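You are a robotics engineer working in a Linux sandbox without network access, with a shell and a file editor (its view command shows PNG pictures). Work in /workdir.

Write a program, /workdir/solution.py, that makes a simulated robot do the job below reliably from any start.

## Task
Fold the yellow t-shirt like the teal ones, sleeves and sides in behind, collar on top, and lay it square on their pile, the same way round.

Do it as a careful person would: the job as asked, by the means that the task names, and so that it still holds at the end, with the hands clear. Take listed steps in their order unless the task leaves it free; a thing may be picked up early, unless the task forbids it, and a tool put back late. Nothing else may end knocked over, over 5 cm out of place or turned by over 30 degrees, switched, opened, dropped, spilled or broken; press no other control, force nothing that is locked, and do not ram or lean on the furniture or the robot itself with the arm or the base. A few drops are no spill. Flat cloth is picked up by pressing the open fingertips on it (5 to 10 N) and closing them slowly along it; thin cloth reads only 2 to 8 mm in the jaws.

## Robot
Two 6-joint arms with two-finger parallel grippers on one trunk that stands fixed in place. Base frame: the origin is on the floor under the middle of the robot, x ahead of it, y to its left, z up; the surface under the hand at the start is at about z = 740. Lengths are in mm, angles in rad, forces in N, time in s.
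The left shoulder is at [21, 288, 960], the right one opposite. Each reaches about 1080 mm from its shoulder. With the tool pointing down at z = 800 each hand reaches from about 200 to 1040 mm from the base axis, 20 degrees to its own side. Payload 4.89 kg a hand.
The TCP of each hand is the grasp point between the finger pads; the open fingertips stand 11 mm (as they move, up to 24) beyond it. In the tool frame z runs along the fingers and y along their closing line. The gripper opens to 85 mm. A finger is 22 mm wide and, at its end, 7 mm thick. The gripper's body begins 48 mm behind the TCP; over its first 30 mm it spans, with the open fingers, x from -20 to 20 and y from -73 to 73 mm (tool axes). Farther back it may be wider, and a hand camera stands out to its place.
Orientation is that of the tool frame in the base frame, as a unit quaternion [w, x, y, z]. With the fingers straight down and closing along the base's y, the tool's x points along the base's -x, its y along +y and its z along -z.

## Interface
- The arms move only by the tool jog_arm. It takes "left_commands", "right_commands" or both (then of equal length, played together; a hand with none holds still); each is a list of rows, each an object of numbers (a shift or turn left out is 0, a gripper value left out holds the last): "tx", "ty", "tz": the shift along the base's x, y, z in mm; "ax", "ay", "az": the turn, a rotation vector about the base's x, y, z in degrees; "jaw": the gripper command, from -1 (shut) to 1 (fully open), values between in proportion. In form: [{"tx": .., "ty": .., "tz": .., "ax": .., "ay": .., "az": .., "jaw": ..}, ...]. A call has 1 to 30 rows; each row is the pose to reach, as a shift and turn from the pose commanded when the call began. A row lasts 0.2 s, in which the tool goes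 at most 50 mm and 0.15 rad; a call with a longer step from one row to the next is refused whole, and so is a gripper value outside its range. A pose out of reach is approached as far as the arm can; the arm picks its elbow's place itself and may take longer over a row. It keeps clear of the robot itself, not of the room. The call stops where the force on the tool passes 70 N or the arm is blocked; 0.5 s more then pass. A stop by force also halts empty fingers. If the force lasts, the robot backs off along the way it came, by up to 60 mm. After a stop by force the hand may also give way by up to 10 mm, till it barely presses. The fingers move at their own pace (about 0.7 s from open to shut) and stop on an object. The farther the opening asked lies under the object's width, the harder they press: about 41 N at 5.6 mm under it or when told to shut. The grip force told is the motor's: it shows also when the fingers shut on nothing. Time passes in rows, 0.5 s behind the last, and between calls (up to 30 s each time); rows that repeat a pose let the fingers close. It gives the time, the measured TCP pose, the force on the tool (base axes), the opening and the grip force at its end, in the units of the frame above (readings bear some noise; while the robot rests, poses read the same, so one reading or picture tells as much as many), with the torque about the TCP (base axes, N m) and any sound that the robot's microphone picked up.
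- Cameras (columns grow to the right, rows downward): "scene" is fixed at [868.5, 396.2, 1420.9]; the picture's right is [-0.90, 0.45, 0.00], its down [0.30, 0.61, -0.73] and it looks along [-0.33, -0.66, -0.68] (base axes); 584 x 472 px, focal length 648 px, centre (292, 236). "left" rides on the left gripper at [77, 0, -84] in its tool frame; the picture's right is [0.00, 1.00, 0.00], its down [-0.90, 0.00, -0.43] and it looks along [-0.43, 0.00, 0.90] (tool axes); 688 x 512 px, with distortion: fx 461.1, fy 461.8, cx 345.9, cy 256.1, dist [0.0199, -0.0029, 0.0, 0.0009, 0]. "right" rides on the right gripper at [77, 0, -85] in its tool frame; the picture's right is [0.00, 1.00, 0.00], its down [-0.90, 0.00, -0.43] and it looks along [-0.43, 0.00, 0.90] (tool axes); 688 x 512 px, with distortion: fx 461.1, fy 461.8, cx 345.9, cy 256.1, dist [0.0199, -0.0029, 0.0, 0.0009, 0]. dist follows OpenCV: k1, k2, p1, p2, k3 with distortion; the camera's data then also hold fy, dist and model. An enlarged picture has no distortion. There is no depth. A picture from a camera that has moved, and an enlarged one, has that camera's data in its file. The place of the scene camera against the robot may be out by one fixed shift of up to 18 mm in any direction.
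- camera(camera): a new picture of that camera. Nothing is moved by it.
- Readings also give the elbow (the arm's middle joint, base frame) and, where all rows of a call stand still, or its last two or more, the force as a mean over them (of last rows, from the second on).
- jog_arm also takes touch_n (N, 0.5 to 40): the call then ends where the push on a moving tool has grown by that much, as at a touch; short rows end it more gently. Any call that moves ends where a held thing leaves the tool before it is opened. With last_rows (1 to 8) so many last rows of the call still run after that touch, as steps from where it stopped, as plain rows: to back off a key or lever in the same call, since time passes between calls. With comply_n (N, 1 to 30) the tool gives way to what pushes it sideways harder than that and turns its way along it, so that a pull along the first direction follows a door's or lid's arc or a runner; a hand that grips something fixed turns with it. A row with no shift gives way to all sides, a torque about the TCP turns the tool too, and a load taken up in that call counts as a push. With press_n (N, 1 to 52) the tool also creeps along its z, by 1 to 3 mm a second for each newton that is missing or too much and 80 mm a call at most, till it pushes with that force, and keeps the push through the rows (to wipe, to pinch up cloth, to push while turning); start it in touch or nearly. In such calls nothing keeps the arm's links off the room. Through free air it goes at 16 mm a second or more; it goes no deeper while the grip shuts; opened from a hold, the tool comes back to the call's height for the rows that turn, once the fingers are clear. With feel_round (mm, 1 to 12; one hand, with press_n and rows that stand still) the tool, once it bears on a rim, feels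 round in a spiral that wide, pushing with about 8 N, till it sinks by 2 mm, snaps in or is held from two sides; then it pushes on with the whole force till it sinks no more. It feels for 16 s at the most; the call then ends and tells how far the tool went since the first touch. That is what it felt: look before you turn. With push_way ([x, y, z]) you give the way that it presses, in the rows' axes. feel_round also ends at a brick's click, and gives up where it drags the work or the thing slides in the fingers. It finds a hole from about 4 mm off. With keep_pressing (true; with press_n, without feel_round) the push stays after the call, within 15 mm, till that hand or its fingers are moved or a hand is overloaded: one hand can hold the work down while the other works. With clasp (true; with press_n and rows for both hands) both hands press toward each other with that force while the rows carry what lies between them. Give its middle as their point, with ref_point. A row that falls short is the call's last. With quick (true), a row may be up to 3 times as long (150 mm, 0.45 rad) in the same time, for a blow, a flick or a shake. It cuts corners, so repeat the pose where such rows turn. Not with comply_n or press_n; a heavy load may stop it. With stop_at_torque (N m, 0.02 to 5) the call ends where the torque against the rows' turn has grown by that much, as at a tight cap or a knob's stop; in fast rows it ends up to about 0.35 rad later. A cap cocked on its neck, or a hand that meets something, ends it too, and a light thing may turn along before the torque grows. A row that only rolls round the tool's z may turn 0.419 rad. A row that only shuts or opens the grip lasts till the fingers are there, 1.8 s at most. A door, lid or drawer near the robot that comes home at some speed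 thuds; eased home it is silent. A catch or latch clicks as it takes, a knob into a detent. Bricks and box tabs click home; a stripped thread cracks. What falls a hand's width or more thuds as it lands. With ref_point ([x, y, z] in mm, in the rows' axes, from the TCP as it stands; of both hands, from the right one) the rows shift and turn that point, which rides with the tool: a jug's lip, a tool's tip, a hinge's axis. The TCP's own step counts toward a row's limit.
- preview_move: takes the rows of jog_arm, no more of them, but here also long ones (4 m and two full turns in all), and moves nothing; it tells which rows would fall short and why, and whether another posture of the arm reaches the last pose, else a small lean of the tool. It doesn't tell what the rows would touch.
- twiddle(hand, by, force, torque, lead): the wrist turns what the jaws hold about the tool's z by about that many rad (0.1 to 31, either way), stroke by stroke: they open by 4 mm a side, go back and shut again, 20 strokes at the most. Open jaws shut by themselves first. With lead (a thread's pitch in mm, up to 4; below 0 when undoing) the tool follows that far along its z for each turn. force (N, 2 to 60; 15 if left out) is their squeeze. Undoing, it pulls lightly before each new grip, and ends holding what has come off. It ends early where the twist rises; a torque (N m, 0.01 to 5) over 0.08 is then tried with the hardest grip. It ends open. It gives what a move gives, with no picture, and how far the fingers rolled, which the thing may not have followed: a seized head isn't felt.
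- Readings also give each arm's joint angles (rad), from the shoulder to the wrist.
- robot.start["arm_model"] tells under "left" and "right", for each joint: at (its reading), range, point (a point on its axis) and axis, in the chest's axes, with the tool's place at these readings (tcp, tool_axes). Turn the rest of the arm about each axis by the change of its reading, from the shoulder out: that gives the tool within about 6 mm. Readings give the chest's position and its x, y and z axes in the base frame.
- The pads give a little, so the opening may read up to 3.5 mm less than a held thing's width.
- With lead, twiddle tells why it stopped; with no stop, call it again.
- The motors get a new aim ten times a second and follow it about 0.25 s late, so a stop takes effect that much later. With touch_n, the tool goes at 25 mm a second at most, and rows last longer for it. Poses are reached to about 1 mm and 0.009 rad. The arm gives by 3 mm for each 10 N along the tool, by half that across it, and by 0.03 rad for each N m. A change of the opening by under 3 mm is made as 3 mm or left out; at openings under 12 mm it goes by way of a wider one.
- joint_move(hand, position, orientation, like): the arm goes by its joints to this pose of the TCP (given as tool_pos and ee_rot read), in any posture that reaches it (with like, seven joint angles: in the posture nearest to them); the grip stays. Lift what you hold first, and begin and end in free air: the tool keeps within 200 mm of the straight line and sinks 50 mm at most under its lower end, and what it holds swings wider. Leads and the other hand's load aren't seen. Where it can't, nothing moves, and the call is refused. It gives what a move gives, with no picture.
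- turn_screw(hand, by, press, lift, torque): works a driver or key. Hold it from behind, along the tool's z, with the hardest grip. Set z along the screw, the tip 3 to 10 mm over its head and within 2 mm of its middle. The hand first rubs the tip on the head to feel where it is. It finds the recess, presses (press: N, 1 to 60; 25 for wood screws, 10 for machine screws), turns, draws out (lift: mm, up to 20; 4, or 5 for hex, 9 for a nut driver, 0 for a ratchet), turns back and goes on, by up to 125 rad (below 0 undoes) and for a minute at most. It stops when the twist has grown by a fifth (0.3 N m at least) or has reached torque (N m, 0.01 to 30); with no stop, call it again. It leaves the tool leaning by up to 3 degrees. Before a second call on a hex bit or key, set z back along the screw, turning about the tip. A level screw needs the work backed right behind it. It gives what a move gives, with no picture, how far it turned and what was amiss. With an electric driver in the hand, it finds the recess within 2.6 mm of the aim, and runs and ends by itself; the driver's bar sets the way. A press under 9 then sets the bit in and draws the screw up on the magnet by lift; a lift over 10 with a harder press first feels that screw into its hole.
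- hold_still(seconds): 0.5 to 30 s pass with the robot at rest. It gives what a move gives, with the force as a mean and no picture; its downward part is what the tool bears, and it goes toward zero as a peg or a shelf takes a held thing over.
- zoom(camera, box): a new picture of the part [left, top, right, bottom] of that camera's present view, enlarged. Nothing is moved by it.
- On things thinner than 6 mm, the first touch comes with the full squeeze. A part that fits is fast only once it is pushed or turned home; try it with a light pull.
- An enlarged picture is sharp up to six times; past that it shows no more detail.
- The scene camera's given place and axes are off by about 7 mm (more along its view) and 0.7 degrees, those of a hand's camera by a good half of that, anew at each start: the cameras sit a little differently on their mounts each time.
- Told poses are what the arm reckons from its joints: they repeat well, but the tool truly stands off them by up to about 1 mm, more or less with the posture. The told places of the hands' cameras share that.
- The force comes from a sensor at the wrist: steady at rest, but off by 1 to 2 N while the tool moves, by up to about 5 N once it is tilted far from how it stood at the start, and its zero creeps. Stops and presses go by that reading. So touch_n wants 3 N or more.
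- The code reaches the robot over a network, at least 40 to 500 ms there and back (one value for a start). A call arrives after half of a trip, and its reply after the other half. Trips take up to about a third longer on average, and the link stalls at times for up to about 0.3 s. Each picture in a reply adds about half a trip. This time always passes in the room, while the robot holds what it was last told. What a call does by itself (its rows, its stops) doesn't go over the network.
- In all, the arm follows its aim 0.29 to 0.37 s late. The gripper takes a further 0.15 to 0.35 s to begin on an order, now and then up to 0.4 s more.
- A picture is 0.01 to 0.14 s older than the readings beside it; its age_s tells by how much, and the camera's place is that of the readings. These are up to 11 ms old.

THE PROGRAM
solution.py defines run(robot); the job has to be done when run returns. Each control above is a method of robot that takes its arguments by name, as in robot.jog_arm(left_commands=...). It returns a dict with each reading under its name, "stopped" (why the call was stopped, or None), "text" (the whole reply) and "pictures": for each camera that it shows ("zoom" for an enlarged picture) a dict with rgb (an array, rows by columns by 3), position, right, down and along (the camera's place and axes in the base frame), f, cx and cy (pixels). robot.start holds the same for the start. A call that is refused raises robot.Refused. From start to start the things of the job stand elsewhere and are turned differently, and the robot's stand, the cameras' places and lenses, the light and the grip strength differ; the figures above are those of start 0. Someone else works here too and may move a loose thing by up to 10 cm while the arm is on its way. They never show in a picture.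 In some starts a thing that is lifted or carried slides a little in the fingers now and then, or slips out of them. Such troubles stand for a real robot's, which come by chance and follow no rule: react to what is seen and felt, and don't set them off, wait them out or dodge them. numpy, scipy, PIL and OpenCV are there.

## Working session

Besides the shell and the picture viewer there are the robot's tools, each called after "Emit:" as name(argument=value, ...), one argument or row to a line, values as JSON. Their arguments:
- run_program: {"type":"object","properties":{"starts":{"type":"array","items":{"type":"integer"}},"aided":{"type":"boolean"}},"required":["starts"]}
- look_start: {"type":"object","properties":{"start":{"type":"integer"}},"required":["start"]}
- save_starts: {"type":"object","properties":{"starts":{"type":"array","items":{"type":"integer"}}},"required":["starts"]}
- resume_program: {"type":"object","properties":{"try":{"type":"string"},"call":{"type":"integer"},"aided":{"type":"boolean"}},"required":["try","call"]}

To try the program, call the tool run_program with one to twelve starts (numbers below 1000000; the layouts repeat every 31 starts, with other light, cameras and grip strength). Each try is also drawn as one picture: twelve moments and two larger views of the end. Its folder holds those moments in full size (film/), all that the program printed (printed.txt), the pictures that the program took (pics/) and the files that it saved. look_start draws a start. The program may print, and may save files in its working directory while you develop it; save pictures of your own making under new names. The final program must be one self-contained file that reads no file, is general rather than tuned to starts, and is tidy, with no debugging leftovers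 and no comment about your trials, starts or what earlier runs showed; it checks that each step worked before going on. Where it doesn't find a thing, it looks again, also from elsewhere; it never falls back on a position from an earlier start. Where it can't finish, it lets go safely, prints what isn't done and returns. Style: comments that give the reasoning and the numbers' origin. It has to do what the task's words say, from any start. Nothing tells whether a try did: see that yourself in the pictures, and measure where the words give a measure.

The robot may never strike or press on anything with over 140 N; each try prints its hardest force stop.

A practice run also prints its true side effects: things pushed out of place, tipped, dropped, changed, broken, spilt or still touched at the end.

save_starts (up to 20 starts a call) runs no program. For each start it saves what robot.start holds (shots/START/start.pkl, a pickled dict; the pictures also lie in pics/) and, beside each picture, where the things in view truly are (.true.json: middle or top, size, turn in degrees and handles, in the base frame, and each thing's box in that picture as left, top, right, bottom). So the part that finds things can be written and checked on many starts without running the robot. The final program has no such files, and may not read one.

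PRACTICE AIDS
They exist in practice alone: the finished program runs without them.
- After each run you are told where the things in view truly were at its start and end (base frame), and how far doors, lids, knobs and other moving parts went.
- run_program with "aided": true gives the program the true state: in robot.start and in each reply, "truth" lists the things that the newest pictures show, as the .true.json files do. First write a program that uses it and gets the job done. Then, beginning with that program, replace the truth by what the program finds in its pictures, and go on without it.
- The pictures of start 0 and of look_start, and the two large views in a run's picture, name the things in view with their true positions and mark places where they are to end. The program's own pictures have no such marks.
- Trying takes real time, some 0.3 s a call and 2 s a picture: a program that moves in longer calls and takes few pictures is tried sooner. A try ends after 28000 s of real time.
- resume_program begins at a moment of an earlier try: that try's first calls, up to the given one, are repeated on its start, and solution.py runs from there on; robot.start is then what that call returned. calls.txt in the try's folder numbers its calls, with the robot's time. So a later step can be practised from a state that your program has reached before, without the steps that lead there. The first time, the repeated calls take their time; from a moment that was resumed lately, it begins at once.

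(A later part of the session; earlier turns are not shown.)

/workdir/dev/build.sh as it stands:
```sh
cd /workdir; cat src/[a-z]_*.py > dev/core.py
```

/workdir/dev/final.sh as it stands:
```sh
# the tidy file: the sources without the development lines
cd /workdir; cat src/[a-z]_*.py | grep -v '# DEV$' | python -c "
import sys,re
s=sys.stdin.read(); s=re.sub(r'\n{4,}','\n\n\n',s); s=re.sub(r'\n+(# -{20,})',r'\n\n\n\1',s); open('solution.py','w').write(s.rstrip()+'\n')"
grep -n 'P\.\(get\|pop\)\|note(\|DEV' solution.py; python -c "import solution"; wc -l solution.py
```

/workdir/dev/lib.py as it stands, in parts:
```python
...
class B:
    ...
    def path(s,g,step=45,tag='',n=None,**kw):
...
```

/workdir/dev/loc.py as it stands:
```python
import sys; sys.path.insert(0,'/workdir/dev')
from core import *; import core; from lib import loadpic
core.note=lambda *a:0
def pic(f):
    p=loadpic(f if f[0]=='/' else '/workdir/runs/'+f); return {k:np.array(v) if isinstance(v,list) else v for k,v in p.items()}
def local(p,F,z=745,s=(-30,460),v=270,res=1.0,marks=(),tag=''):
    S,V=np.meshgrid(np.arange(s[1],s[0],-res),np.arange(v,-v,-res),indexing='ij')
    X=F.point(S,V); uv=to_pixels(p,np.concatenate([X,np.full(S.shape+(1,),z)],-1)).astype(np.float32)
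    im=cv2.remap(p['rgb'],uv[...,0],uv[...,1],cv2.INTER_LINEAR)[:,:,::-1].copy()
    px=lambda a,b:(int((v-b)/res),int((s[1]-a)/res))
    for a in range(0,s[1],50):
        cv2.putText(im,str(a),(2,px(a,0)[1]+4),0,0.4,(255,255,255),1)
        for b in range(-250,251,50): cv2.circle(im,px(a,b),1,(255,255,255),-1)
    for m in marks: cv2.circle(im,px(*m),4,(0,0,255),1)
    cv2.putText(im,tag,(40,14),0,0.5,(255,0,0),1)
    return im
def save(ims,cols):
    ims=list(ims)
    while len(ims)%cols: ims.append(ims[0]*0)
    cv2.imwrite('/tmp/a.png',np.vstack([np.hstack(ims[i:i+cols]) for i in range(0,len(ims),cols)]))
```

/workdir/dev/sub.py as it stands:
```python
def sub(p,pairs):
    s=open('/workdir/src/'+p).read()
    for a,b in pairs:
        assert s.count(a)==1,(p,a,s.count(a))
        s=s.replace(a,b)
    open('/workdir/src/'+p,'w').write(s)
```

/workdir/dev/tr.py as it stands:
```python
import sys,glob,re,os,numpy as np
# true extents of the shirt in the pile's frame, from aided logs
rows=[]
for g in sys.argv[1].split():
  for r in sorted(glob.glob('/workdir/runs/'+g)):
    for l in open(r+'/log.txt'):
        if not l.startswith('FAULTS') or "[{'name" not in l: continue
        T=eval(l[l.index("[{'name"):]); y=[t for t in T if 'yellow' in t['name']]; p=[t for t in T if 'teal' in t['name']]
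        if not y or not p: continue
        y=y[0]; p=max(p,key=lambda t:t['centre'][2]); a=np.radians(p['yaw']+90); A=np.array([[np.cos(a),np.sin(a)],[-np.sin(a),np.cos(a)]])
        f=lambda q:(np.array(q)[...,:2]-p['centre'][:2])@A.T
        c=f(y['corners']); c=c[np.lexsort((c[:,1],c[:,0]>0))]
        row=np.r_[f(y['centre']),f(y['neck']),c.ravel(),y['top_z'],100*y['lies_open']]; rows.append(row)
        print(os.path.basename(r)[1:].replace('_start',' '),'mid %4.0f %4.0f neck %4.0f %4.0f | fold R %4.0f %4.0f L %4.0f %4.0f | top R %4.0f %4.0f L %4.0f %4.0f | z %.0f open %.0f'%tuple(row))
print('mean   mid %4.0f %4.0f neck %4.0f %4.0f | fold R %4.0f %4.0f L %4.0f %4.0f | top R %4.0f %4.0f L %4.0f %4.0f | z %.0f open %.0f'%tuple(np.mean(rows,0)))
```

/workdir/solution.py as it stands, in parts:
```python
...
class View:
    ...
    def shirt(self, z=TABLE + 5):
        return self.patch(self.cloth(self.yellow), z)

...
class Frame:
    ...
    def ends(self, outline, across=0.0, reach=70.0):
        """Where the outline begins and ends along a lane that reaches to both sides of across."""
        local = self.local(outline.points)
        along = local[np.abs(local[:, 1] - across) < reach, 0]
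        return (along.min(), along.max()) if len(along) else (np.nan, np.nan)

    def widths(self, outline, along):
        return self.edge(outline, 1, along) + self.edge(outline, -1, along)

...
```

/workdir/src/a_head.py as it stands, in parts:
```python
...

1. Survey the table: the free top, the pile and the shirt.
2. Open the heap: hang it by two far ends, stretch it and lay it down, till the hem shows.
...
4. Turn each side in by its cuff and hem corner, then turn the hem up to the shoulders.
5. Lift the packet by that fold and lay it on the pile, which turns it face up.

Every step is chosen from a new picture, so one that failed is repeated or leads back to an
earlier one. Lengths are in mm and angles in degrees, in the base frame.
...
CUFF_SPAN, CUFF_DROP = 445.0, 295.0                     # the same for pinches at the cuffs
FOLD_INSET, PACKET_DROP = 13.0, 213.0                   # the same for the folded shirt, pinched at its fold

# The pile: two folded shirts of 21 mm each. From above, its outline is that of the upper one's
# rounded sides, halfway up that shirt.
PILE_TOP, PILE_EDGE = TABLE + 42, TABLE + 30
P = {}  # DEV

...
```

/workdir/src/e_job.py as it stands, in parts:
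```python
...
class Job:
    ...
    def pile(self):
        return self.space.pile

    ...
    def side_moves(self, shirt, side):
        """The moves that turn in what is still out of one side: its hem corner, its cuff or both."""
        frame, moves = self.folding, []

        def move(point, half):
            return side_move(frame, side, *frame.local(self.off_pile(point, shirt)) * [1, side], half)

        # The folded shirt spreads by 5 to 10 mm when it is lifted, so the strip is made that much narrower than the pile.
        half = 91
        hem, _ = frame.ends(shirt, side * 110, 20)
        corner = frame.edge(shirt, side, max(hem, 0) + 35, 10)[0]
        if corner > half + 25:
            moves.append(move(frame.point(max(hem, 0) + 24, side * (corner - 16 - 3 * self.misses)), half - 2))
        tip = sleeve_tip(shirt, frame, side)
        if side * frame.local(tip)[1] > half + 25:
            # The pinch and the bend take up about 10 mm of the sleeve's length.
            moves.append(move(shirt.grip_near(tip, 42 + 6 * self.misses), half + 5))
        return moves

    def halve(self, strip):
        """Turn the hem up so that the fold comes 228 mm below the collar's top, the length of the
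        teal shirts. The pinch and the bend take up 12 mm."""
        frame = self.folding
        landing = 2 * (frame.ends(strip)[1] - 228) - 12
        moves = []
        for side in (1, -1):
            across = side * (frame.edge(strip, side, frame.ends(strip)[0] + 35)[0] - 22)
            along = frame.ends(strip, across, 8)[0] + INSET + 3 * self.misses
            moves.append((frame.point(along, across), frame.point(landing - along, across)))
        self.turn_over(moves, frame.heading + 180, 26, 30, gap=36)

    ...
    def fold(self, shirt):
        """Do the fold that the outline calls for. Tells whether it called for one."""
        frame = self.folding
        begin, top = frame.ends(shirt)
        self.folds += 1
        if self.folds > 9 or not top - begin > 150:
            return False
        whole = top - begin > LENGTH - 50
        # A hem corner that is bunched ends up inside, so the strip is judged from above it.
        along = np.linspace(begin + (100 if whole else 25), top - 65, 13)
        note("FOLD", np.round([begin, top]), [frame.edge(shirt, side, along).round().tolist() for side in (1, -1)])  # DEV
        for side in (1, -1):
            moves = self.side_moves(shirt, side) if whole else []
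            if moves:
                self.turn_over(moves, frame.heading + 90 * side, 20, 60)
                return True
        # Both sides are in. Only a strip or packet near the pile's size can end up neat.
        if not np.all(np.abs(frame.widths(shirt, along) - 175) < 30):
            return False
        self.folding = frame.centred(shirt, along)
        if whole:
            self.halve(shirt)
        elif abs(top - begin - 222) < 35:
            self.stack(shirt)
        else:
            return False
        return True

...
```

Emit:
run_program(
  starts=[1095,1052,1017,1027,430,1069,441,445,447,451,453,460],
  aided=true,
)

```text
start 1095: the program ran to its end; ended at 332 s after 121 calls; force stops 0; side effects: none; picture: runs/036_start1095/film.png
truly, at the start (base frame, mm): yellow t-shirt middle [734.0, 59.0, 772.0], its own corners (two of the hem, then the upper outer ends) [[813.0, 66.0, 741.0], [741.0, 55.0, 741.0], [681.0, 155.0, 741.0], [792.0, -16.0, 741.0]], the middle of its top edge [650.0, 78.0, 745.0], 20% lying open; ceiling light switch rocker middle [984.0, 450.0, 1143.0], turned to 7.0 degrees (shut -7.0, open 7.0); folded teal t-shirt middle [368.0, 184.0, 771.0], turned -66.0 degrees; folded teal t-shirt middle [374.0, 185.0, 750.0], turned -67.0 degrees
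truly, at the end (base frame, mm): yellow t-shirt middle [360.0, 186.0, 796.0], its own corners (two of the hem, then the upper outer ends) [[431.0, 254.0, 783.0], [476.0, 181.0, 783.0], [348.0, 228.0, 808.0], [392.0, 174.0, 794.0]], the middle of its top edge [464.0, 231.0, 783.0], 26% lying open; folded teal t-shirt middle [368.0, 184.0, 771.0], turned -66.0 degrees
truly, parts that move: ceiling light switch rocker turns from -7 (shut) to 7 (open) degrees: 7 at the start, 7 to 7 on the way, 7 at the end
Setback: a pinch took too little cloth
The shirt lies folded on the pile.

start 1052: the program ran to its end; ended at 290 s after 110 calls; force stops 0; side effects: none; picture: runs/036_start1052/film.png
truly, at the start (base frame, mm): yellow t-shirt middle [731.0, -1.0, 772.0], its own corners (two of the hem, then the upper outer ends) [[805.0, 28.0, 741.0], [739.0, -3.0, 741.0], [653.0, 77.0, 741.0], [807.0, -57.0, 741.0]], the middle of its top edge [644.0, -6.0, 745.0], 20% lying open; ceiling light switch rocker middle [983.0, 450.0, 1143.0], turned to 7.0 degrees (shut -7.0, open 7.0); folded teal t-shirt middle [360.0, 211.0, 771.0], turned -81.0 degrees; folded teal t-shirt middle [368.0, 219.0, 750.0], turned -82.0 degrees
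truly, at the end (base frame, mm): yellow t-shirt middle [345.0, 213.0, 796.0], its own corners (two of the hem, then the upper outer ends) [[420.0, 298.0, 783.0], [417.0, 212.0, 796.0], [354.0, 248.0, 802.0], [380.0, 185.0, 797.0]], the middle of its top edge [460.0, 232.0, 783.0], 27% lying open; folded teal t-shirt middle [360.0, 211.0, 771.0], turned -81.0 degrees; folded teal t-shirt middle [368.0, 219.0, 750.0], turned -82.0 degrees
truly, parts that move: ceiling light switch rocker turns from -7 (shut) to 7 (open) degrees: 7 at the start, 7 to 7 on the way, 7 at the end
The shirt lies folded on the pile.

start 1017: the program ran to its end; ended at 287 s after 110 calls; force stops 0; side effects: none; picture: runs/036_start1017/film.png
truly, at the start (base frame, mm): yellow t-shirt middle [777.0, 29.0, 772.0], its own corners (two of the hem, then the upper outer ends) [[852.0, 55.0, 741.0], [784.0, 28.0, 741.0], [702.0, 110.0, 741.0], [851.0, -30.0, 741.0]], the middle of its top edge [690.0, 28.0, 745.0], 21% lying open; folded teal t-shirt middle [484.0, 227.0, 771.0], turned -93.0 degrees; folded teal t-shirt middle [491.0, 226.0, 750.0], turned -94.0 degrees
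truly, at the end (base frame, mm): yellow t-shirt middle [472.0, 235.0, 795.0], its own corners (two of the hem, then the upper outer ends) [[559.0, 275.0, 805.0], [570.0, 160.0, 783.0], [492.0, 266.0, 800.0], [495.0, 208.0, 793.0]], the middle of its top edge [588.0, 236.0, 784.0], 27% lying open; folded teal t-shirt middle [484.0, 227.0, 771.0], turned -93.0 degrees; folded teal t-shirt middle [491.0, 226.0, 750.0], turned -94.0 degrees
The shirt lies folded on the pile.

start 1027: the program ran to its end; ended at 932 s after 340 calls; force stops 0; side effects: none; picture: runs/036_start1027/film.png
truly, at the start (base frame, mm): yellow t-shirt middle [758.0, -8.0, 772.0], its own corners (two of the hem, then the upper outer ends) [[836.0, 7.0, 741.0], [765.0, -10.0, 741.0], [696.0, 84.0, 741.0], [823.0, -77.0, 741.0]], the middle of its top edge [672.0, 4.0, 745.0], 20% lying open; folded teal t-shirt middle [392.0, 243.0, 771.0], turned -99.0 degrees; folded teal t-shirt middle [399.0, 236.0, 750.0], turned -100.0 degrees
truly, at the end (base frame, mm): yellow t-shirt middle [547.0, -155.0, 747.0], its own corners (two of the hem, then the upper outer ends) [[795.0, -115.0, 742.0], [722.0, -280.0, 775.0], [419.0, -185.0, 763.0], [520.0, -3.0, 747.0]], the middle of its top edge [357.0, -109.0, 742.0], 68% lying open; folded teal t-shirt middle [392.0, 243.0, 771.0], turned -99.0 degrees; folded teal t-shirt middle [399.0, 236.0, 750.0], turned -100.0 degrees
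Folding it anew: its size differs from the pile's
Folding it anew: its size differs from the pile's
Not done: the shirt is not on the pile

start 430: the program ran to its end; ended at 285 s after 113 calls; force stops 0; side effects: none; picture: runs/036_start430/film.png
truly, at the start (base frame, mm): yellow t-shirt middle [713.0, 157.0, 772.0], its own corners (two of the hem, then the upper outer ends) [[792.0, 151.0, 741.0], [719.0, 153.0, 741.0], [676.0, 261.0, 741.0], [757.0, 74.0, 741.0]], the middle of its top edge [633.0, 190.0, 745.0], 21% lying open; folded teal t-shirt middle [373.0, 345.0, 771.0], turned -84.0 degrees; folded teal t-shirt middle [382.0, 351.0, 750.0], turned -85.0 degrees
truly, at the end (base frame, mm): yellow t-shirt middle [352.0, 345.0, 796.0], its own corners (two of the hem, then the upper outer ends) [[441.0, 389.0, 786.0], [457.0, 320.0, 794.0], [363.0, 376.0, 806.0], [381.0, 314.0, 797.0]], the middle of its top edge [468.0, 359.0, 783.0], 26% lying open; folded teal t-shirt middle [373.0, 345.0, 771.0], turned -84.0 degrees; folded teal t-shirt middle [382.0, 351.0, 750.0], turned -85.0 degrees
The shirt lies folded on the pile.

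start 1069: the program ran to its end; ended at 305 s after 113 calls; force stops 0; side effects: none; picture: runs/036_start1069/film.png
truly, at the start (base frame, mm): yellow t-shirt middle [782.0, 288.0, 772.0], its own corners (two of the hem, then the upper outer ends) [[862.0, 287.0, 741.0], [789.0, 284.0, 741.0], [740.0, 390.0, 741.0], [831.0, 207.0, 741.0]], the middle of its top edge [700.0, 317.0, 745.0], 21% lying open; folded teal t-shirt middle [515.0, 460.0, 771.0], turned -80.0 degrees; folded teal t-shirt middle [523.0, 467.0, 750.0], turned -81.0 degrees
truly, at the end (base frame, mm): yellow t-shirt middle [506.0, 461.0, 796.0], its own corners (two of the hem, then the upper outer ends) [[574.0, 522.0, 795.0], [599.0, 449.0, 786.0], [524.0, 498.0, 804.0], [544.0, 446.0, 792.0]], the middle of its top edge [618.0, 476.0, 783.0], 28% lying open; folded teal t-shirt middle [515.0, 460.0, 771.0], turned -80.0 degrees; folded teal t-shirt middle [523.0, 467.0, 750.0], turned -81.0 degrees
The shirt lies folded on the pile.

start 441: the program ran to its end; ended at 296 s after 113 calls; force stops 0; side effects: none; picture: runs/036_start441/film.png
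truly, at the start (base frame, mm): yellow t-shirt middle [739.0, 98.0, 772.0], its own corners (two of the hem, then the upper outer ends) [[814.0, 73.0, 741.0], [744.0, 93.0, 741.0], [730.0, 208.0, 741.0], [761.0, 7.0, 741.0]], the middle of its top edge [669.0, 151.0, 745.0], 21% lying open; folded teal t-shirt middle [477.0, 267.0, 771.0], turned -81.0 degrees; folded teal t-shirt middle [485.0, 275.0, 750.0], turned -82.0 degrees
truly, at the end (base frame, mm): yellow t-shirt middle [461.0, 264.0, 797.0], its own corners (two of the hem, then the upper outer ends) [[546.0, 321.0, 792.0], [543.0, 233.0, 783.0], [469.0, 298.0, 807.0], [504.0, 228.0, 802.0]], the middle of its top edge [577.0, 267.0, 783.0], 27% lying open; folded teal t-shirt middle [477.0, 267.0, 771.0], turned -81.0 degrees; folded teal t-shirt middle [485.0, 275.0, 750.0], turned -82.0 degrees
The shirt lies folded on the pile.

start 445: the program ran to its end; ended at 316 s after 115 calls; force stops 0; side effects: none; picture: runs/036_start445/film.png
truly, at the start (base frame, mm): yellow t-shirt middle [760.0, -36.0, 772.0], its own corners (two of the hem, then the upper outer ends) [[839.0, -36.0, 741.0], [766.0, -40.0, 741.0], [715.0, 65.0, 741.0], [810.0, -116.0, 741.0]], the middle of its top edge [677.0, -9.0, 745.0], 21% lying open; folded teal t-shirt middle [483.0, 187.0, 771.0], turned -111.0 degrees; folded teal t-shirt middle [488.0, 188.0, 750.0], turned -112.0 degrees
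truly, at the end (base frame, mm): yellow t-shirt middle [481.0, 190.0, 796.0], its own corners (two of the hem, then the upper outer ends) [[598.0, 212.0, 783.0], [559.0, 106.0, 799.0], [521.0, 211.0, 803.0], [474.0, 139.0, 793.0]], the middle of its top edge [583.0, 147.0, 786.0], 27% lying open; folded teal t-shirt middle [483.0, 187.0, 771.0], turned -111.0 degrees; folded teal t-shirt middle [488.0, 188.0, 750.0], turned -112.0 degrees
The shirt lies folded on the pile.

start 447: the program ran to its end; ended at 311 s after 115 calls; force stops 0; side effects: none; picture: runs/036_start447/film.png
truly, at the start (base frame, mm): yellow t-shirt middle [775.0, -162.0, 772.0], its own corners (two of the hem, then the upper outer ends) [[852.0, -179.0, 741.0], [780.0, -167.0, 741.0], [754.0, -54.0, 741.0], [807.0, -251.0, 741.0]], the middle of its top edge [700.0, -117.0, 745.0], 21% lying open; folded teal t-shirt middle [570.0, 145.0, 771.0], turned -95.0 degrees; folded teal t-shirt middle [576.0, 141.0, 750.0], turned -96.0 degrees
truly, at the end (base frame, mm): yellow t-shirt middle [561.0, 148.0, 794.0], its own corners (two of the hem, then the upper outer ends) [[656.0, 192.0, 787.0], [660.0, 109.0, 790.0], [582.0, 174.0, 801.0], [588.0, 106.0, 791.0]], the middle of its top edge [679.0, 131.0, 783.0], 29% lying open
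truly, parts that move: ceiling light switch rocker turns from -7 (shut) to 7 (open) degrees: 7 at the start, 7 to 7 on the way, 7 at the end
The shirt lies folded on the pile.

start 451: the program ran to its end; ended at 280 s after 113 calls; force stops 0; side effects: none; picture: runs/036_start451/film.png
truly, at the start (base frame, mm): yellow t-shirt middle [713.0, 105.0, 772.0], its own corners (two of the hem, then the upper outer ends) [[792.0, 113.0, 741.0], [720.0, 101.0, 741.0], [659.0, 201.0, 741.0], [772.0, 30.0, 741.0]], the middle of its top edge [629.0, 123.0, 745.0], 21% lying open; folded teal t-shirt middle [423.0, 209.0, 771.0], turned -89.0 degrees; folded teal t-shirt middle [431.0, 210.0, 750.0], turned -90.0 degrees
truly, at the end (base frame, mm): yellow t-shirt middle [410.0, 214.0, 797.0], its own corners (two of the hem, then the upper outer ends) [[509.0, 265.0, 785.0], [482.0, 186.0, 788.0], [419.0, 266.0, 810.0], [444.0, 179.0, 797.0]], the middle of its top edge [527.0, 225.0, 783.0], 26% lying open; folded teal t-shirt middle [423.0, 209.0, 771.0], turned -89.0 degrees; folded teal t-shirt middle [431.0, 210.0, 750.0], turned -90.0 degrees
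The shirt lies folded on the pile.

start 453: the program ran to its end; ended at 352 s after 114 calls; force stops 0; side effects: none; picture: runs/036_start453/film.png
truly, at the start (base frame, mm): yellow t-shirt middle [809.0, -283.0, 772.0], its own corners (two of the hem, then the upper outer ends) [[888.0, -292.0, 741.0], [815.0, -288.0, 741.0], [776.0, -178.0, 741.0], [851.0, -368.0, 741.0]], the middle of its top edge [730.0, -248.0, 745.0], 20% lying open; folded teal t-shirt middle [493.0, -57.0, 771.0], turned -104.0 degrees; folded teal t-shirt middle [499.0, -61.0, 750.0], turned -105.0 degrees
truly, at the end (base frame, mm): yellow t-shirt middle [484.0, -56.0, 796.0], its own corners (two of the hem, then the upper outer ends) [[594.0, -21.0, 785.0], [545.0, -112.0, 788.0], [533.0, -40.0, 795.0], [516.0, -103.0, 804.0]], the middle of its top edge [592.0, -98.0, 783.0], 27% lying open; folded teal t-shirt middle [493.0, -57.0, 771.0], turned -104.0 degrees; folded teal t-shirt middle [499.0, -61.0, 750.0], turned -105.0 degrees
The shirt lies folded on the pile.

start 460: the program ran to its end; ended at 322 s after 114 calls; force stops 0; side effects: none; picture: runs/036_start460/film.png
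truly, at the start (base frame, mm): yellow t-shirt middle [811.0, 177.0, 772.0], its own corners (two of the hem, then the upper outer ends) [[866.0, 234.0, 741.0], [818.0, 179.0, 741.0], [708.0, 215.0, 741.0], [904.0, 158.0, 741.0]], the middle of its top edge [734.0, 136.0, 745.0], 20% lying open; folded teal t-shirt middle [537.0, 125.0, 771.0], turned -57.0 degrees; folded teal t-shirt middle [544.0, 125.0, 750.0], turned -59.0 degrees
truly, at the end (base frame, mm): yellow t-shirt middle [521.0, 122.0, 800.0], its own corners (two of the hem, then the upper outer ends) [[578.0, 207.0, 783.0], [607.0, 115.0, 792.0], [544.0, 173.0, 807.0], [552.0, 137.0, 791.0]], the middle of its top edge [618.0, 173.0, 783.0], 27% lying open; folded teal t-shirt middle [537.0, 125.0, 771.0], turned -57.0 degrees; folded teal t-shirt middle [544.0, 125.0, 750.0], turned -59.0 degrees
The shirt lies folded on the pile.
```

```bash
cd /workdir; python dev/sum.py "031_*" | cut -c1-330; python dev/tr.py "031_*"; python dev/res2.py "031_*" 6
```

```text
numpy/_core/fromnumeric.py:3860: RuntimeWarning: Mean of empty slice.
  return _methods._mean(a, axis=axis, dtype=dtype,
numpy/_core/_methods.py:144: RuntimeWarning: invalid value encountered in scalar divide
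  ret = ret.dtype.type(ret / rcount)
Traceback (most recent call last):
  File "/workdir/dev/tr.py", line 15, in <module>
    print('mean   mid %4.0f %4.0f neck %4.0f %4.0f | fold R %4.0f %4.0f L %4.0f %4.0f | top R %4.0f %4.0f L %4.0f %4.0f | z %.0f open %.0f'%tuple(np.mean(rows,0)))
                                                                                                                                            ~~~~~^^^^^^^^^^^^^^^^^
TypeError: 'numpy.float64' object is not iterable
Traceback (most recent call last):
  File "/workdir/dev/res2.py", line 20, in <module>
    save(ims,int(sys.argv[2]) if len(sys.argv)>2 else 8)
    ~~~~^^^^^^^^^^^^^^^^^^^^^^^^^^^^^^^^^^^^^^^^^^^^^^^^
  File "/workdir/dev/loc.py", line 20, in save
    cv2.imwrite('/tmp/a.png',np.vstack([np.hstack(ims[i:i+cols]) for i in range(0,len(ims),cols)]))
                             ~~~~~~~~~^^^^^^^^^^^^^^^^^^^^^^^^^^^^^^^^^^^^^^^^^^^^^^^^^^^^^^^^^^^^
ValueError: need at least one array to concatenate
```

View /tmp/a.png

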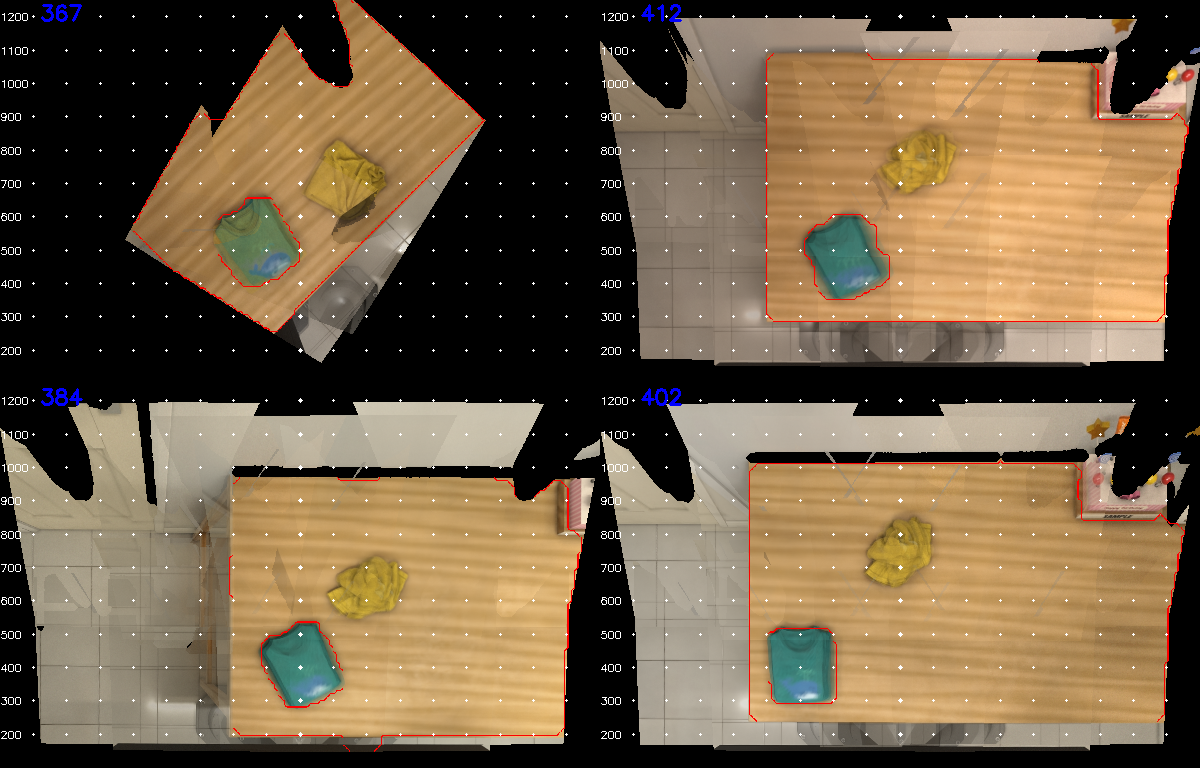

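```bash
cd /workdir; python dev/sum.py "036_*" | cut -c1-330; python dev/tr.py "036_*"; python dev/res2.py "036_*" 6; grep -h "^RESULT" runs/036_start1027/log.txt | cut -c1-400; grep -h "^pile" runs/036_*/log.txt
```

```text
36 1017 O 508 S^ 
      flat -5..411 one 94,92/154 strip -15..402 87,87/87,94 pack fold@222 len 211 w183 => -4..228 len 232 w 175-200 mid 2,7 col 14.0 []
36 1027 O 513 S^ 
      flat -9..408 one 92,91/153 strip -24..399 83,85/87,87 pack fold@223 len 216 w173 => -11..221 len 232 w 170-182 mid 1,1 col -2.0 ["size differs from "] FETCH O FETCH O 515 Sv S^ swap S^ O 515 Sv 
      flat -10..413 one 88,88/153 strip -24..409 81,84/84,81 pack fold@223 len 216 w167 => -4..218 len 222 w 166-175 mid 3,7 col 8.0 ["size differs from "] FETCH O FETCH O 469 O 510 Sv 
      flat -9..416
36 1052 O 519 S^ 
      flat -7..412 one 87,92/149 strip -20..404 81,84/89,94 pack fold@227 len 217 w180 => -3..221 len 224 w 181-191 mid -0,6 col 6.0 []
36 1069 O 517 S^ 
      flat -4..419 one 91,88/148 strip -24..411 86,88/88,91 pack fold@232 len 220 w182 => -2..230 len 232 w 188-203 mid 0,4 col 0.0 []
36 1095 O 513 S^ <a pinch took too little cl> S^ 
      flat -1..406 one 94,89/157 strip -15..401 85,85/93,93 pack fold@228 len 218 w176 => 4..227 len 223 w 174-191 mid 3,6 col -2.0 []
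36 430 O 513 S^ 
      flat -3..413 one 93,88/150 strip -24..405 85,82/93,92 pack fold@226 len 215 w177 => -12..214 len 226 w 177-179 mid -2,4 col 4.0 []
36 441 O 504 S^ 
      flat -5..407 one 89,85/149 strip -33..401 81,79/90,95 pack fold@223 len 214 w178 => -5..217 len 222 w 172-185 mid -1,-0 col -14.0 []
36 445 O 521 S^ 
      flat -8..447 one 94,94/158 strip -10..443 89,93/92,92 pack fold@234 len 226 w191 => 6..228 len 222 w 177-194 mid 0,4 col 10.0 []
36 447 O 519 S^ 
      flat -13..431 one 96,93/150 strip -19..424 90,91/89,92 pack fold@226 len 224 w191 => 0..227 len 227 w 185-199 mid 2,2 col -4.0 []
36 451 O 512 S^ 
      flat -8..407 one 94,91/154 strip -37..400 84,85/86,86 pack fold@227 len 218 w174 => -5..229 len 234 w 173-188 mid 4,10 col 20.0 []
36 453 O 502 S^ 
      flat -6..415 one 83,79/148 strip -29..409 83,78/87,91 pack fold@229 len 212 w173 => -2..227 len 229 w 175-193 mid 0,1 col -14.0 []
36 460 O 510 S^ 
      flat -8..403 one 85,93/156 strip -17..396 84,92/92,90 pack fold@221 len 213 w186 => -5..218 len 223 w 180-199 mid 5,10 col -2.0 []
36 1017 mid  -12    7 neck  103   14 | fold R -102  -81 L -108   85 | top R  122  -37 L   73  109 | z 815 open 27
36 1027 mid  -19   -0 neck  101   -2 | fold R -111  -78 L -111   81 | top R   91  -82 L   94   78 | z 818 open 26
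36 1027 mid  -14    5 neck   89   10 | fold R -107  -78 L -103   83 | top R   93  -68 L   88   88 | z 823 open 24
36 1052 mid  -15    4 neck  102    5 | fold R -107  -84 L -109   78 | top R   97  -72 L   85  102 | z 819 open 27
36 1069 mid   -9    3 neck  104   -2 | fold R -103  -89 L -104   82 | top R   99  -80 L   95   88 | z 819 open 28
36 1095 mid   -6    5 neck  107    4 | fold R -101  -81 L  -96   81 | top R   99  -76 L   92   97 | z 817 open 26
36 430 mid  -21    2 neck   96    4 | fold R -105  -91 L -116   79 | top R   83  -80 L   85   94 | z 819 open 26
36 441 mid  -16   -0 neck   99  -16 | fold R -108  -86 L -104   85 | top R  108  -70 L   89   82 | z 820 open 27
36 445 mid   -3    2 neck  108   -2 | fold R  -95  -90 L -100   87 | top R   95  -91 L   89   95 | z 827 open 27
36 447 mid   -9    2 neck  110   -4 | fold R  -98  -92 L -102   89 | top R   85  -97 L   90   92 | z 816 open 29
36 451 mid  -13    5 neck  104   14 | fold R -103  -78 L -109   80 | top R  103  -63 L   95   94 | z 819 open 26
36 453 mid   -9   -1 neck  106  -16 | fold R -104  -78 L -105   78 | top R  117  -67 L   88  101 | z 820 open 27
36 460 mid  -15    6 neck   94   -4 | fold R -105  -79 L -101   89 | top R   93  -72 L   83  104 | z 827 open 27
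mean   mid  -12    3 neck  102    0 | fold R -104  -84 L -105   83 | top R   99  -73 L   88   94 | z 820 open 27
RESULT [-11. 221.] [[84.0, 86.0, 84.0, 83.0, 85.0, 84.0, 86.0, 87.0, 88.0, 91.0, 92.0, 91.0], [84.0, 84.0, 83.0, 83.0, 83.0, 83.0, 85.0, 87.0, 90.0, 91.0, 90.0, 89.0]] [ -6.  -5. -10. -12.  -4.  -5.] size 1 -22 -8 collar -2.0 print 2867.38 teal None
RESULT [ -4. 218.] [[86.0, 86.0, 87.0, 88.0, 89.0, 89.0, 91.0, 92.0, 92.0, 93.0, 94.0, 94.0], [81.0, 80.0, 78.0, 78.0, 79.0, 80.0, 81.0, 81.0, 80.0, 80.0, 80.0, 81.0]] [  1.  -8.  -6. -16.  -2. -15.] size -10 -22 -17 collar 8.0 print 2565.87 teal None
pile [484.15 228.26] -2.57 219.11 180.35
pile [391.39 243.73] -8.40 221.59 181.85
pile [390.97 243.89] -8.72 221.03 182.18
pile [356.86 213.71] 9.94 217.55 179.46
pile [513.43 460.19] 10.32 223.43 183.88
pile [367.49  184.33] 23.66 218.46 180.33
pile [370.03  345.90] 6.60 218.01 179.50
pile [474.18 267.92] 9.56 213.76 176.51
pile [482.76 188.76] -20.40 215.09 177.10
pile [568.47 144.74] -5.09 216.75 178.83
pile [422.45 209.72] 1.06 220.66 181.37
pile [492.90 -57.18] -12.10 220.80 180.15
pile [535.06 124.47] 32.99 219.40 181.06
```

View /tmp/a.png

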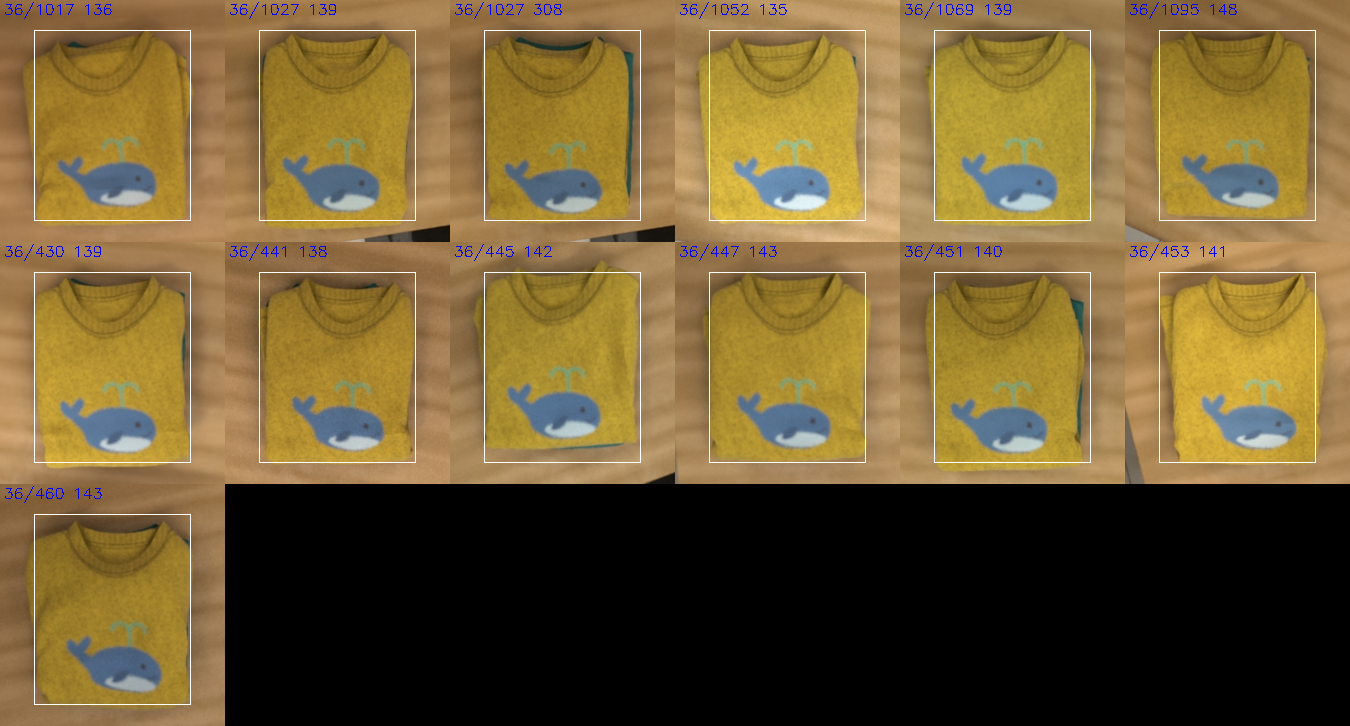

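```bash
cd /workdir; cat dev/tr.py; grep -h "^FAULTS" runs/036_start1027/log.txt | cut -c1-1500
```

```text
import sys,glob,re,os,numpy as np
# true extents of the shirt in the pile's frame, from aided logs
rows=[]
for g in sys.argv[1].split():
  for r in sorted(glob.glob('/workdir/runs/'+g)):
    for l in open(r+'/log.txt'):
        if not l.startswith('FAULTS') or "[{'name" not in l: continue
        T=eval(l[l.index("[{'name"):]); y=[t for t in T if 'yellow' in t['name']]; p=[t for t in T if 'teal' in t['name']]
        if not y or not p: continue
        y=y[0]; p=max(p,key=lambda t:t['centre'][2]); a=np.radians(p['yaw']+90); A=np.array([[np.cos(a),np.sin(a)],[-np.sin(a),np.cos(a)]])
        f=lambda q:(np.array(q)[...,:2]-p['centre'][:2])@A.T
        c=f(y['corners']); c=c[np.lexsort((c[:,1],c[:,0]>0))]
        row=np.r_[f(y['centre']),f(y['neck']),c.ravel(),y['top_z'],100*y['lies_open']]; rows.append(row)
        print(os.path.basename(r)[1:].replace('_start',' '),'mid %4.0f %4.0f neck %4.0f %4.0f | fold R %4.0f %4.0f L %4.0f %4.0f | top R %4.0f %4.0f L %4.0f %4.0f | z %.0f open %.0f'%tuple(row))
print('mean   mid %4.0f %4.0f neck %4.0f %4.0f | fold R %4.0f %4.0f L %4.0f %4.0f | top R %4.0f %4.0f L %4.0f %4.0f | z %.0f open %.0f'%tuple(np.mean(rows,0)))
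FAULTS ["its size differs from the pile's"] [{'name': 'yellow t-shirt', 'centre': [373.0, 246.0, 796.0], 'corners': [[270.0, 183.0, 798.0], [469.0, 148.0, 786.0], [497.0, 305.0, 788.0], [295.0, 340.0, 799.0]], 'top_z': 818.0, 'own_corners': [[471.0, 261.0, 785.0], [440.0, 203.0, 798.0], [397.0, 271.0, 799.0], [379.0, 205.0, 801.0]], 'lies_open': 0.26, 'neck': [491.0, 225.0, 783.0]}, {'name': 'folded teal t-shirt', 'centre': [392.0, 243.0, 771.0], 'size': [189.0, 229.0, 21.0], 'yaw': -99.0, 'tilt': 0, 'foot_top_z': [761.0, 782.0]}, {'name': 'folded teal t-shirt', 'centre': [399.0, 236.0, 750.0], 'size': [189.0, 229.0, 21.0], 'yaw': -100.0, 'tilt': 0, 'foot_top_z': [738.0, 762.0]}]
FAULTS ["its size differs from the pile's"] [{'name': 'yellow t-shirt', 'centre': [379.0, 250.0, 798.0], 'corners': [[274.0, 183.0, 791.0], [473.0, 161.0, 792.0], [493.0, 316.0, 804.0], [303.0, 341.0, 806.0]], 'top_z': 823.0, 'own_corners': [[481.0, 282.0, 796.0], [463.0, 208.0, 791.0], [382.0, 221.0, 795.0], [379.0, 283.0, 793.0]], 'lies_open': 0.24, 'neck': [481.0, 239.0, 790.0]}, {'name': 'folded teal t-shirt', 'centre': [392.0, 243.0, 771.0], 'size': [189.0, 229.0, 21.0], 'yaw': -99.0, 'tilt': 0, 'foot_top_z': [761.0, 782.0]}, {'name': 'folded teal t-shirt', 'centre': [399.0, 236.0, 750.0], 'size': [189.0, 229.0, 21.0], 'yaw': -100.0, 'tilt': 0, 'foot_top_z': [738.0, 762.0]}]
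```

```bash
cd /workdir; cp -r src src_old036; cat > /tmp/ed.py <<'E'
import sys; sys.path.insert(0,'/workdir/dev')
from sub import sub
sub('e_job.py',[
('''        # The folded shirt spreads by 5 to 10 mm when it is lifted, so the strip is made that much narrower than the pile.
        half = 91
''','''        half = PILE_WIDTH / 2 - 1
'''),
('''        """Turn the hem up so that the fold comes 228 mm below the collar's top, the length of the
        teal shirts. The pinch and the bend take up 12 mm."""
''','''        """Turn the hem up so that the fold comes as far below the collar's top as the teal shirts are long.
        The pinch and the bend take up about 4 mm."""
'''),
("landing = 2 * (frame.ends(strip)[1] - 228) - 12","landing = 2 * (frame.ends(strip)[1] - PILE_LENGTH) - 18"),
("np.abs(frame.widths(shirt, along) - 175) < 30","np.abs(frame.widths(shirt, along) - PILE_WIDTH + 7) < 32"),
("abs(top - begin - 222) < 35","abs(top - begin - PILE_LENGTH) < 35"),
])
sub('e_job.py',[("take up about 4 mm.","take up 18 mm.")])
sub('a_head.py',[
("FOLD_INSET, PACKET_DROP = 13.0, 213.0 ","FOLD_INSET, PACKET_DROP = 13.0, 216.0 "),
('''# The pile: two folded shirts of 21 mm each. From above, its outline is that of the upper one's
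# rounded sides, halfway up that shirt.
''','''# The pile: two folded shirts of 21 mm each. From above, its outline is that of the upper one's
# rounded sides, halfway up that shirt.
PILE_LENGTH, PILE_WIDTH = 229.0, 189.0
'''),
("1. Survey the table: the free top, the pile and the shirt.","1. Survey the table (its free top, the wall, the pile and the shirt) and align the hand cameras."),
("5. Lift the packet by that fold and lay it on the pile, which turns it face up.\n",
 "5. Lift the packet by that fold and lay it on the pile, which turns it face up.\n6. Measure it against the pile; if it is not neat, take it off and fold it anew.\n"),
])
E
python /tmp/ed.py; sh dev/build.sh; sh dev/final.sh; grep -n -i "trial\|start[s ]\|earlier\|run[s ]\|test\|debug" solution.py; awk 'length>130' solution.py | wc -l; python -m pyflakes solution.py 2>/dev/null; sed -n 1,70p solution.py; sed -n '/^class View/,/def sample/p;/^class TableMap/,/^# ---/p' solution.py
```

```text
1359 solution.py
11:earlier one. Lengths are in mm and angles in degrees, in the base frame.
259:            # Past half a turn, a rotation is given the long way round, so that the rows run on without a jump.
486:        run = np.r_[0, np.cumsum(norm(np.diff(ring, axis=0)))]
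496:        return cv2.pointPolygonTest(self.points.astype(np.float32), (float(point[0]), float(point[1])), True)
733:    return [(start + (1 - np.cos(t)) / 2 * (end - start), TABLE + 0.82 * radius * np.sin(t) + height * t / np.pi,
738:    """The start and end of a point that is mirrored in a fold at half from the shirt's middle."""
818:        """Postures for hands that start with a pinch at one of the yaws, or in the poses begin.
842:        """Turn one point over, or two together; each move is a start and an end."""
881:                     ((start + end) / 2, TABLE + 230), (end, TABLE + 18)]
933:        """Where to lay the shirt so that its hem runs toward the robot and either hand can take either corner,
3
"""Fold the yellow t-shirt and lay it square on the teal pile.

1. Survey the table (its free top, the wall, the pile and the shirt) and align the hand cameras.
2. Open the heap: hang it by two far ends, stretch it and lay it down, till the hem shows.
3. Hang it by the hem corners and lay it flat, face down, collar toward the robot.
4. Turn each side in by its cuff and hem corner, then turn the hem up to the shoulders.
5. Lift the packet by that fold and lay it on the pile, which turns it face up.
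6. Measure it against the pile; if it is not neat, take it off and fold it anew.

Every step is chosen from a new picture, so one that failed is repeated or leads back to an
earlier one. Lengths are in mm and angles in degrees, in the base frame.
"""
import collections
import contextlib
import itertools

import cv2
import numpy as np
from scipy import ndimage
from scipy.spatial.transform import Rotation

HANDS = ("left", "right")
UP = np.array([0.0, 0.0, 1.0])
TABLE = 740.0       # the table top, as given; pinches feel for it by force
TIP = 24.0          # the shut fingertips stand this far beyond the TCP
TRAVEL = 900.0      # fingertip height that clears a heap (110 mm)
LOW_TRAVEL = 815.0  # and one that still clears the pile

# The shirt, measured lying flat.
LENGTH, WIDTH = 425.0, 312.0
INSET = 18.0  # a pinch this far in from an edge has cloth under both fingers
HEM_SPAN, HEM_DROP = WIDTH - 2 * INSET, LENGTH - INSET  # between hem pinches, and hanging below them
CUFF_SPAN, CUFF_DROP = 445.0, 295.0                     # the same for pinches at the cuffs
FOLD_INSET, PACKET_DROP = 13.0, 216.0                   # the same for the folded shirt, pinched at its fold

# The pile: two folded shirts of 21 mm each. From above, its outline is that of the upper one's
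# rounded sides, halfway up that shirt.
PILE_LENGTH, PILE_WIDTH = 229.0, 189.0
PILE_TOP, PILE_EDGE = TABLE + 42, TABLE + 30


class Setback(Exception):
    """A step did not come off; the shirt has to be looked at anew."""


def unit(angle):
    return np.array([np.cos(np.radians(angle)), np.sin(np.radians(angle))])


def bearing(vector):
    return float(np.degrees(np.arctan2(vector[1], vector[0])))


def wrap(angle):
    return (angle + 180.0) % 360.0 - 180.0


def norm(vector):
    return np.linalg.norm(vector, axis=-1)


def left_of(vector):
    return np.array([-vector[1], vector[0]])


def at(point, z):
    return np.array([point[0], point[1], z], float)


# ---------------------------------------------------------------- arm model
class View:
    """One picture, sorted by colour. Ratios of the channels do not change with shade, and
    taking them against the wood of the same picture takes out the camera's colour cast."""

    def __init__(self, picture):
        self.picture = picture
        rgb = cv2.GaussianBlur(picture["rgb"].astype(np.float32), (0, 0), 1.0)
        self.grey = picture["rgb"].astype(np.float32).mean(2)
        red, green, blue = np.log(rgb + 4).transpose(2, 0, 1)
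        cool, pale = green - red, blue - green
        # As (cool, pale): wood (-0.27, -0.47), yellow (-0.24, -1.05), teal (0.7, -0.08),
        # the print's blue (0.4, 0.25), floor and robot about (-0.09, -0.11).
        # A cast shifts all colours by up to 0.2, so the wood is sought that widely first.
        # Where overexposure cuts off red, the colour can only be taken as warm.
        glaring = rgb[..., 0] > 250
        for reach in (0.3, 0.15):
            cool[glaring] = -0.27
            warm = (np.abs(cool + 0.27) < reach) & (np.abs(pale + 0.47) < 0.2)
            if warm.mean() > 0.05:
                cool, pale = cool - np.median(cool[warm]) - 0.27, pale - np.median(pale[warm]) - 0.47
        # Brightness is counted in that of the wood's green, about 125.
        bright = rgb.max(2) / np.median(rgb[..., 1][pale < -0.25])
        self.glare = glaring[pale < -0.25].mean()
        self.yellow = (bright > 0.2) & (2 * cool - pale > 0.2) & (pale < -0.62) & (cool < 0.1)
        self.wood = (bright > 0.32) & (np.abs(2 * cool - pale + 0.07) < 0.14) & (pale < -0.3)
        self.wood |= glaring & (pale < -0.15) & ~self.yellow
        self.teal = (cool > 0.25) & (pale < 0.4 * cool - 0.15)
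        self.blue = (bright > 0.2) & (cool > 0.15) & (pale > 0.4 * cool - 0.1)
        # Hidden from view: beyond the frame, and behind the dark fingers that reach in from below.
        dark = (bright < 0.88) & (pale > -0.3) & (cool < 0.1)
        dark[:len(dark) // 2] = False
        labels, _ = ndimage.label(dark)
        self.hidden = np.isin(labels, labels[-1][labels[-1] > 0])
        self.hidden[[0, -1]] = self.hidden[:, [0, -1]] = True

    def sample(self, image, points, z, outside=0.0):
class TableMap:
    """Where the table top is bare (or bears only the shirt), on a 10 mm grid."""
    X, Y = np.arange(100.0, 1300, 10), np.arange(-1100.0, 1100, 10)

    def __init__(self, views):
        grid = np.stack(np.meshgrid(self.X, self.Y, indexing="ij"), -1)
        # Seen from beside the table, its legs pass for top as well; so the views vote.
        seen = [view.sample(~ndimage.binary_dilation(view.hidden, iterations=8), grid, TABLE) > 0.5 for view in views]
        bare = [view.sample(view.wood | view.cloth(view.yellow), grid, TABLE) > 0.5 for view in views]
        free = np.sum(np.logical_and(seen, bare), 0) > 0.7 * np.sum(seen, 0)
        free = ndimage.binary_closing(free, np.ones((3, 3)), iterations=2)
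        labels, _ = ndimage.label(ndimage.binary_opening(free, iterations=2))
        self.free = labels == 1 + np.argmax(np.bincount(labels.ravel(), minlength=2)[1:])
        self.margins = 10 * (ndimage.distance_transform_edt(self.free) - ndimage.distance_transform_edt(~self.free))
        # A wall stands at the table's far edge. So each long edge that faces away from the robot counts as one.
        rim = cv2.approxPolyDP(cv2.convexHull(grid[self.free].astype(np.float32)), 15, True)[:, 0]
        edges = [(Frame(a, bearing(b - a) - 90), norm(b - a)) for a, b in zip(rim, np.roll(rim, -1, 0))]
        self.walls = [frame for frame, length in edges if length > 300 and abs(wrap(frame.heading)) < 60]

    def margin(self, points):
        """How far points lie inside the free top."""
        cells = (np.asarray(points) - [self.X[0], self.Y[0]]) / 10
        return ndimage.map_coordinates(self.margins, np.moveaxis(cells, -1, 0), order=1, cval=-200.0) - 5

    def outdated(self, view):
        """Whether the pile shows where the table was bare: someone has moved it."""
        clear = np.stack(np.meshgrid(self.X, self.Y, indexing="ij"), -1)[self.margins > 25]
        return view.sample(view.teal, clear, PILE_EDGE).sum() > 15


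# ---------------------------------------------------------------- paths with cloth
```

```bash
cd /tmp; timeout 400 python /workdir/dev/dry.py "[10]" "{}" | cut -c1-200; cd /workdir; python - <<'E'
import ast,re
s=open('solution.py').read(); t=ast.parse(s)
names=[n.name for n in ast.walk(t) if isinstance(n,(ast.FunctionDef,ast.ClassDef))]+[x.id for n in t.body if isinstance(n,ast.Assign) for x in ast.walk(n.targets[0]) if isinstance(x,ast.Name)]
print('unused',[n for n in names if len(re.findall(r'\b'+n+r'\b',s))<2])
import builtins
defined=set(dir(builtins))|{x.id for x in ast.walk(t) if isinstance(x,ast.Name) and isinstance(x.ctx,ast.Store)}|set(names)|{a.arg for a in ast.walk(t) if isinstance(a,ast.arg)}|{(a.asname or a.name) for a in ast.walk(t) if isinstance(a,ast.alias)}|{h.name for h in ast.walk(t) if isinstance(h,ast.ExceptHandler)}
print('undefined',{x.id for x in ast.walk(t) if isinstance(x,ast.Name)}-defined)
E
grep -n "except" solution.py
```

```text
10 worst 10 robot s 184 cpu 39 [] [26, 39, 40, 46] 58/8 16/24 [ 780. -200.] 170.0 0/24 0/24 22/12 23/14
unused []
undefined set()
340:        except self.robot.Refused as refusal:
1347:            except (Setback, self.robot.Refused) as setback:
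1350:            except ValueError:
```

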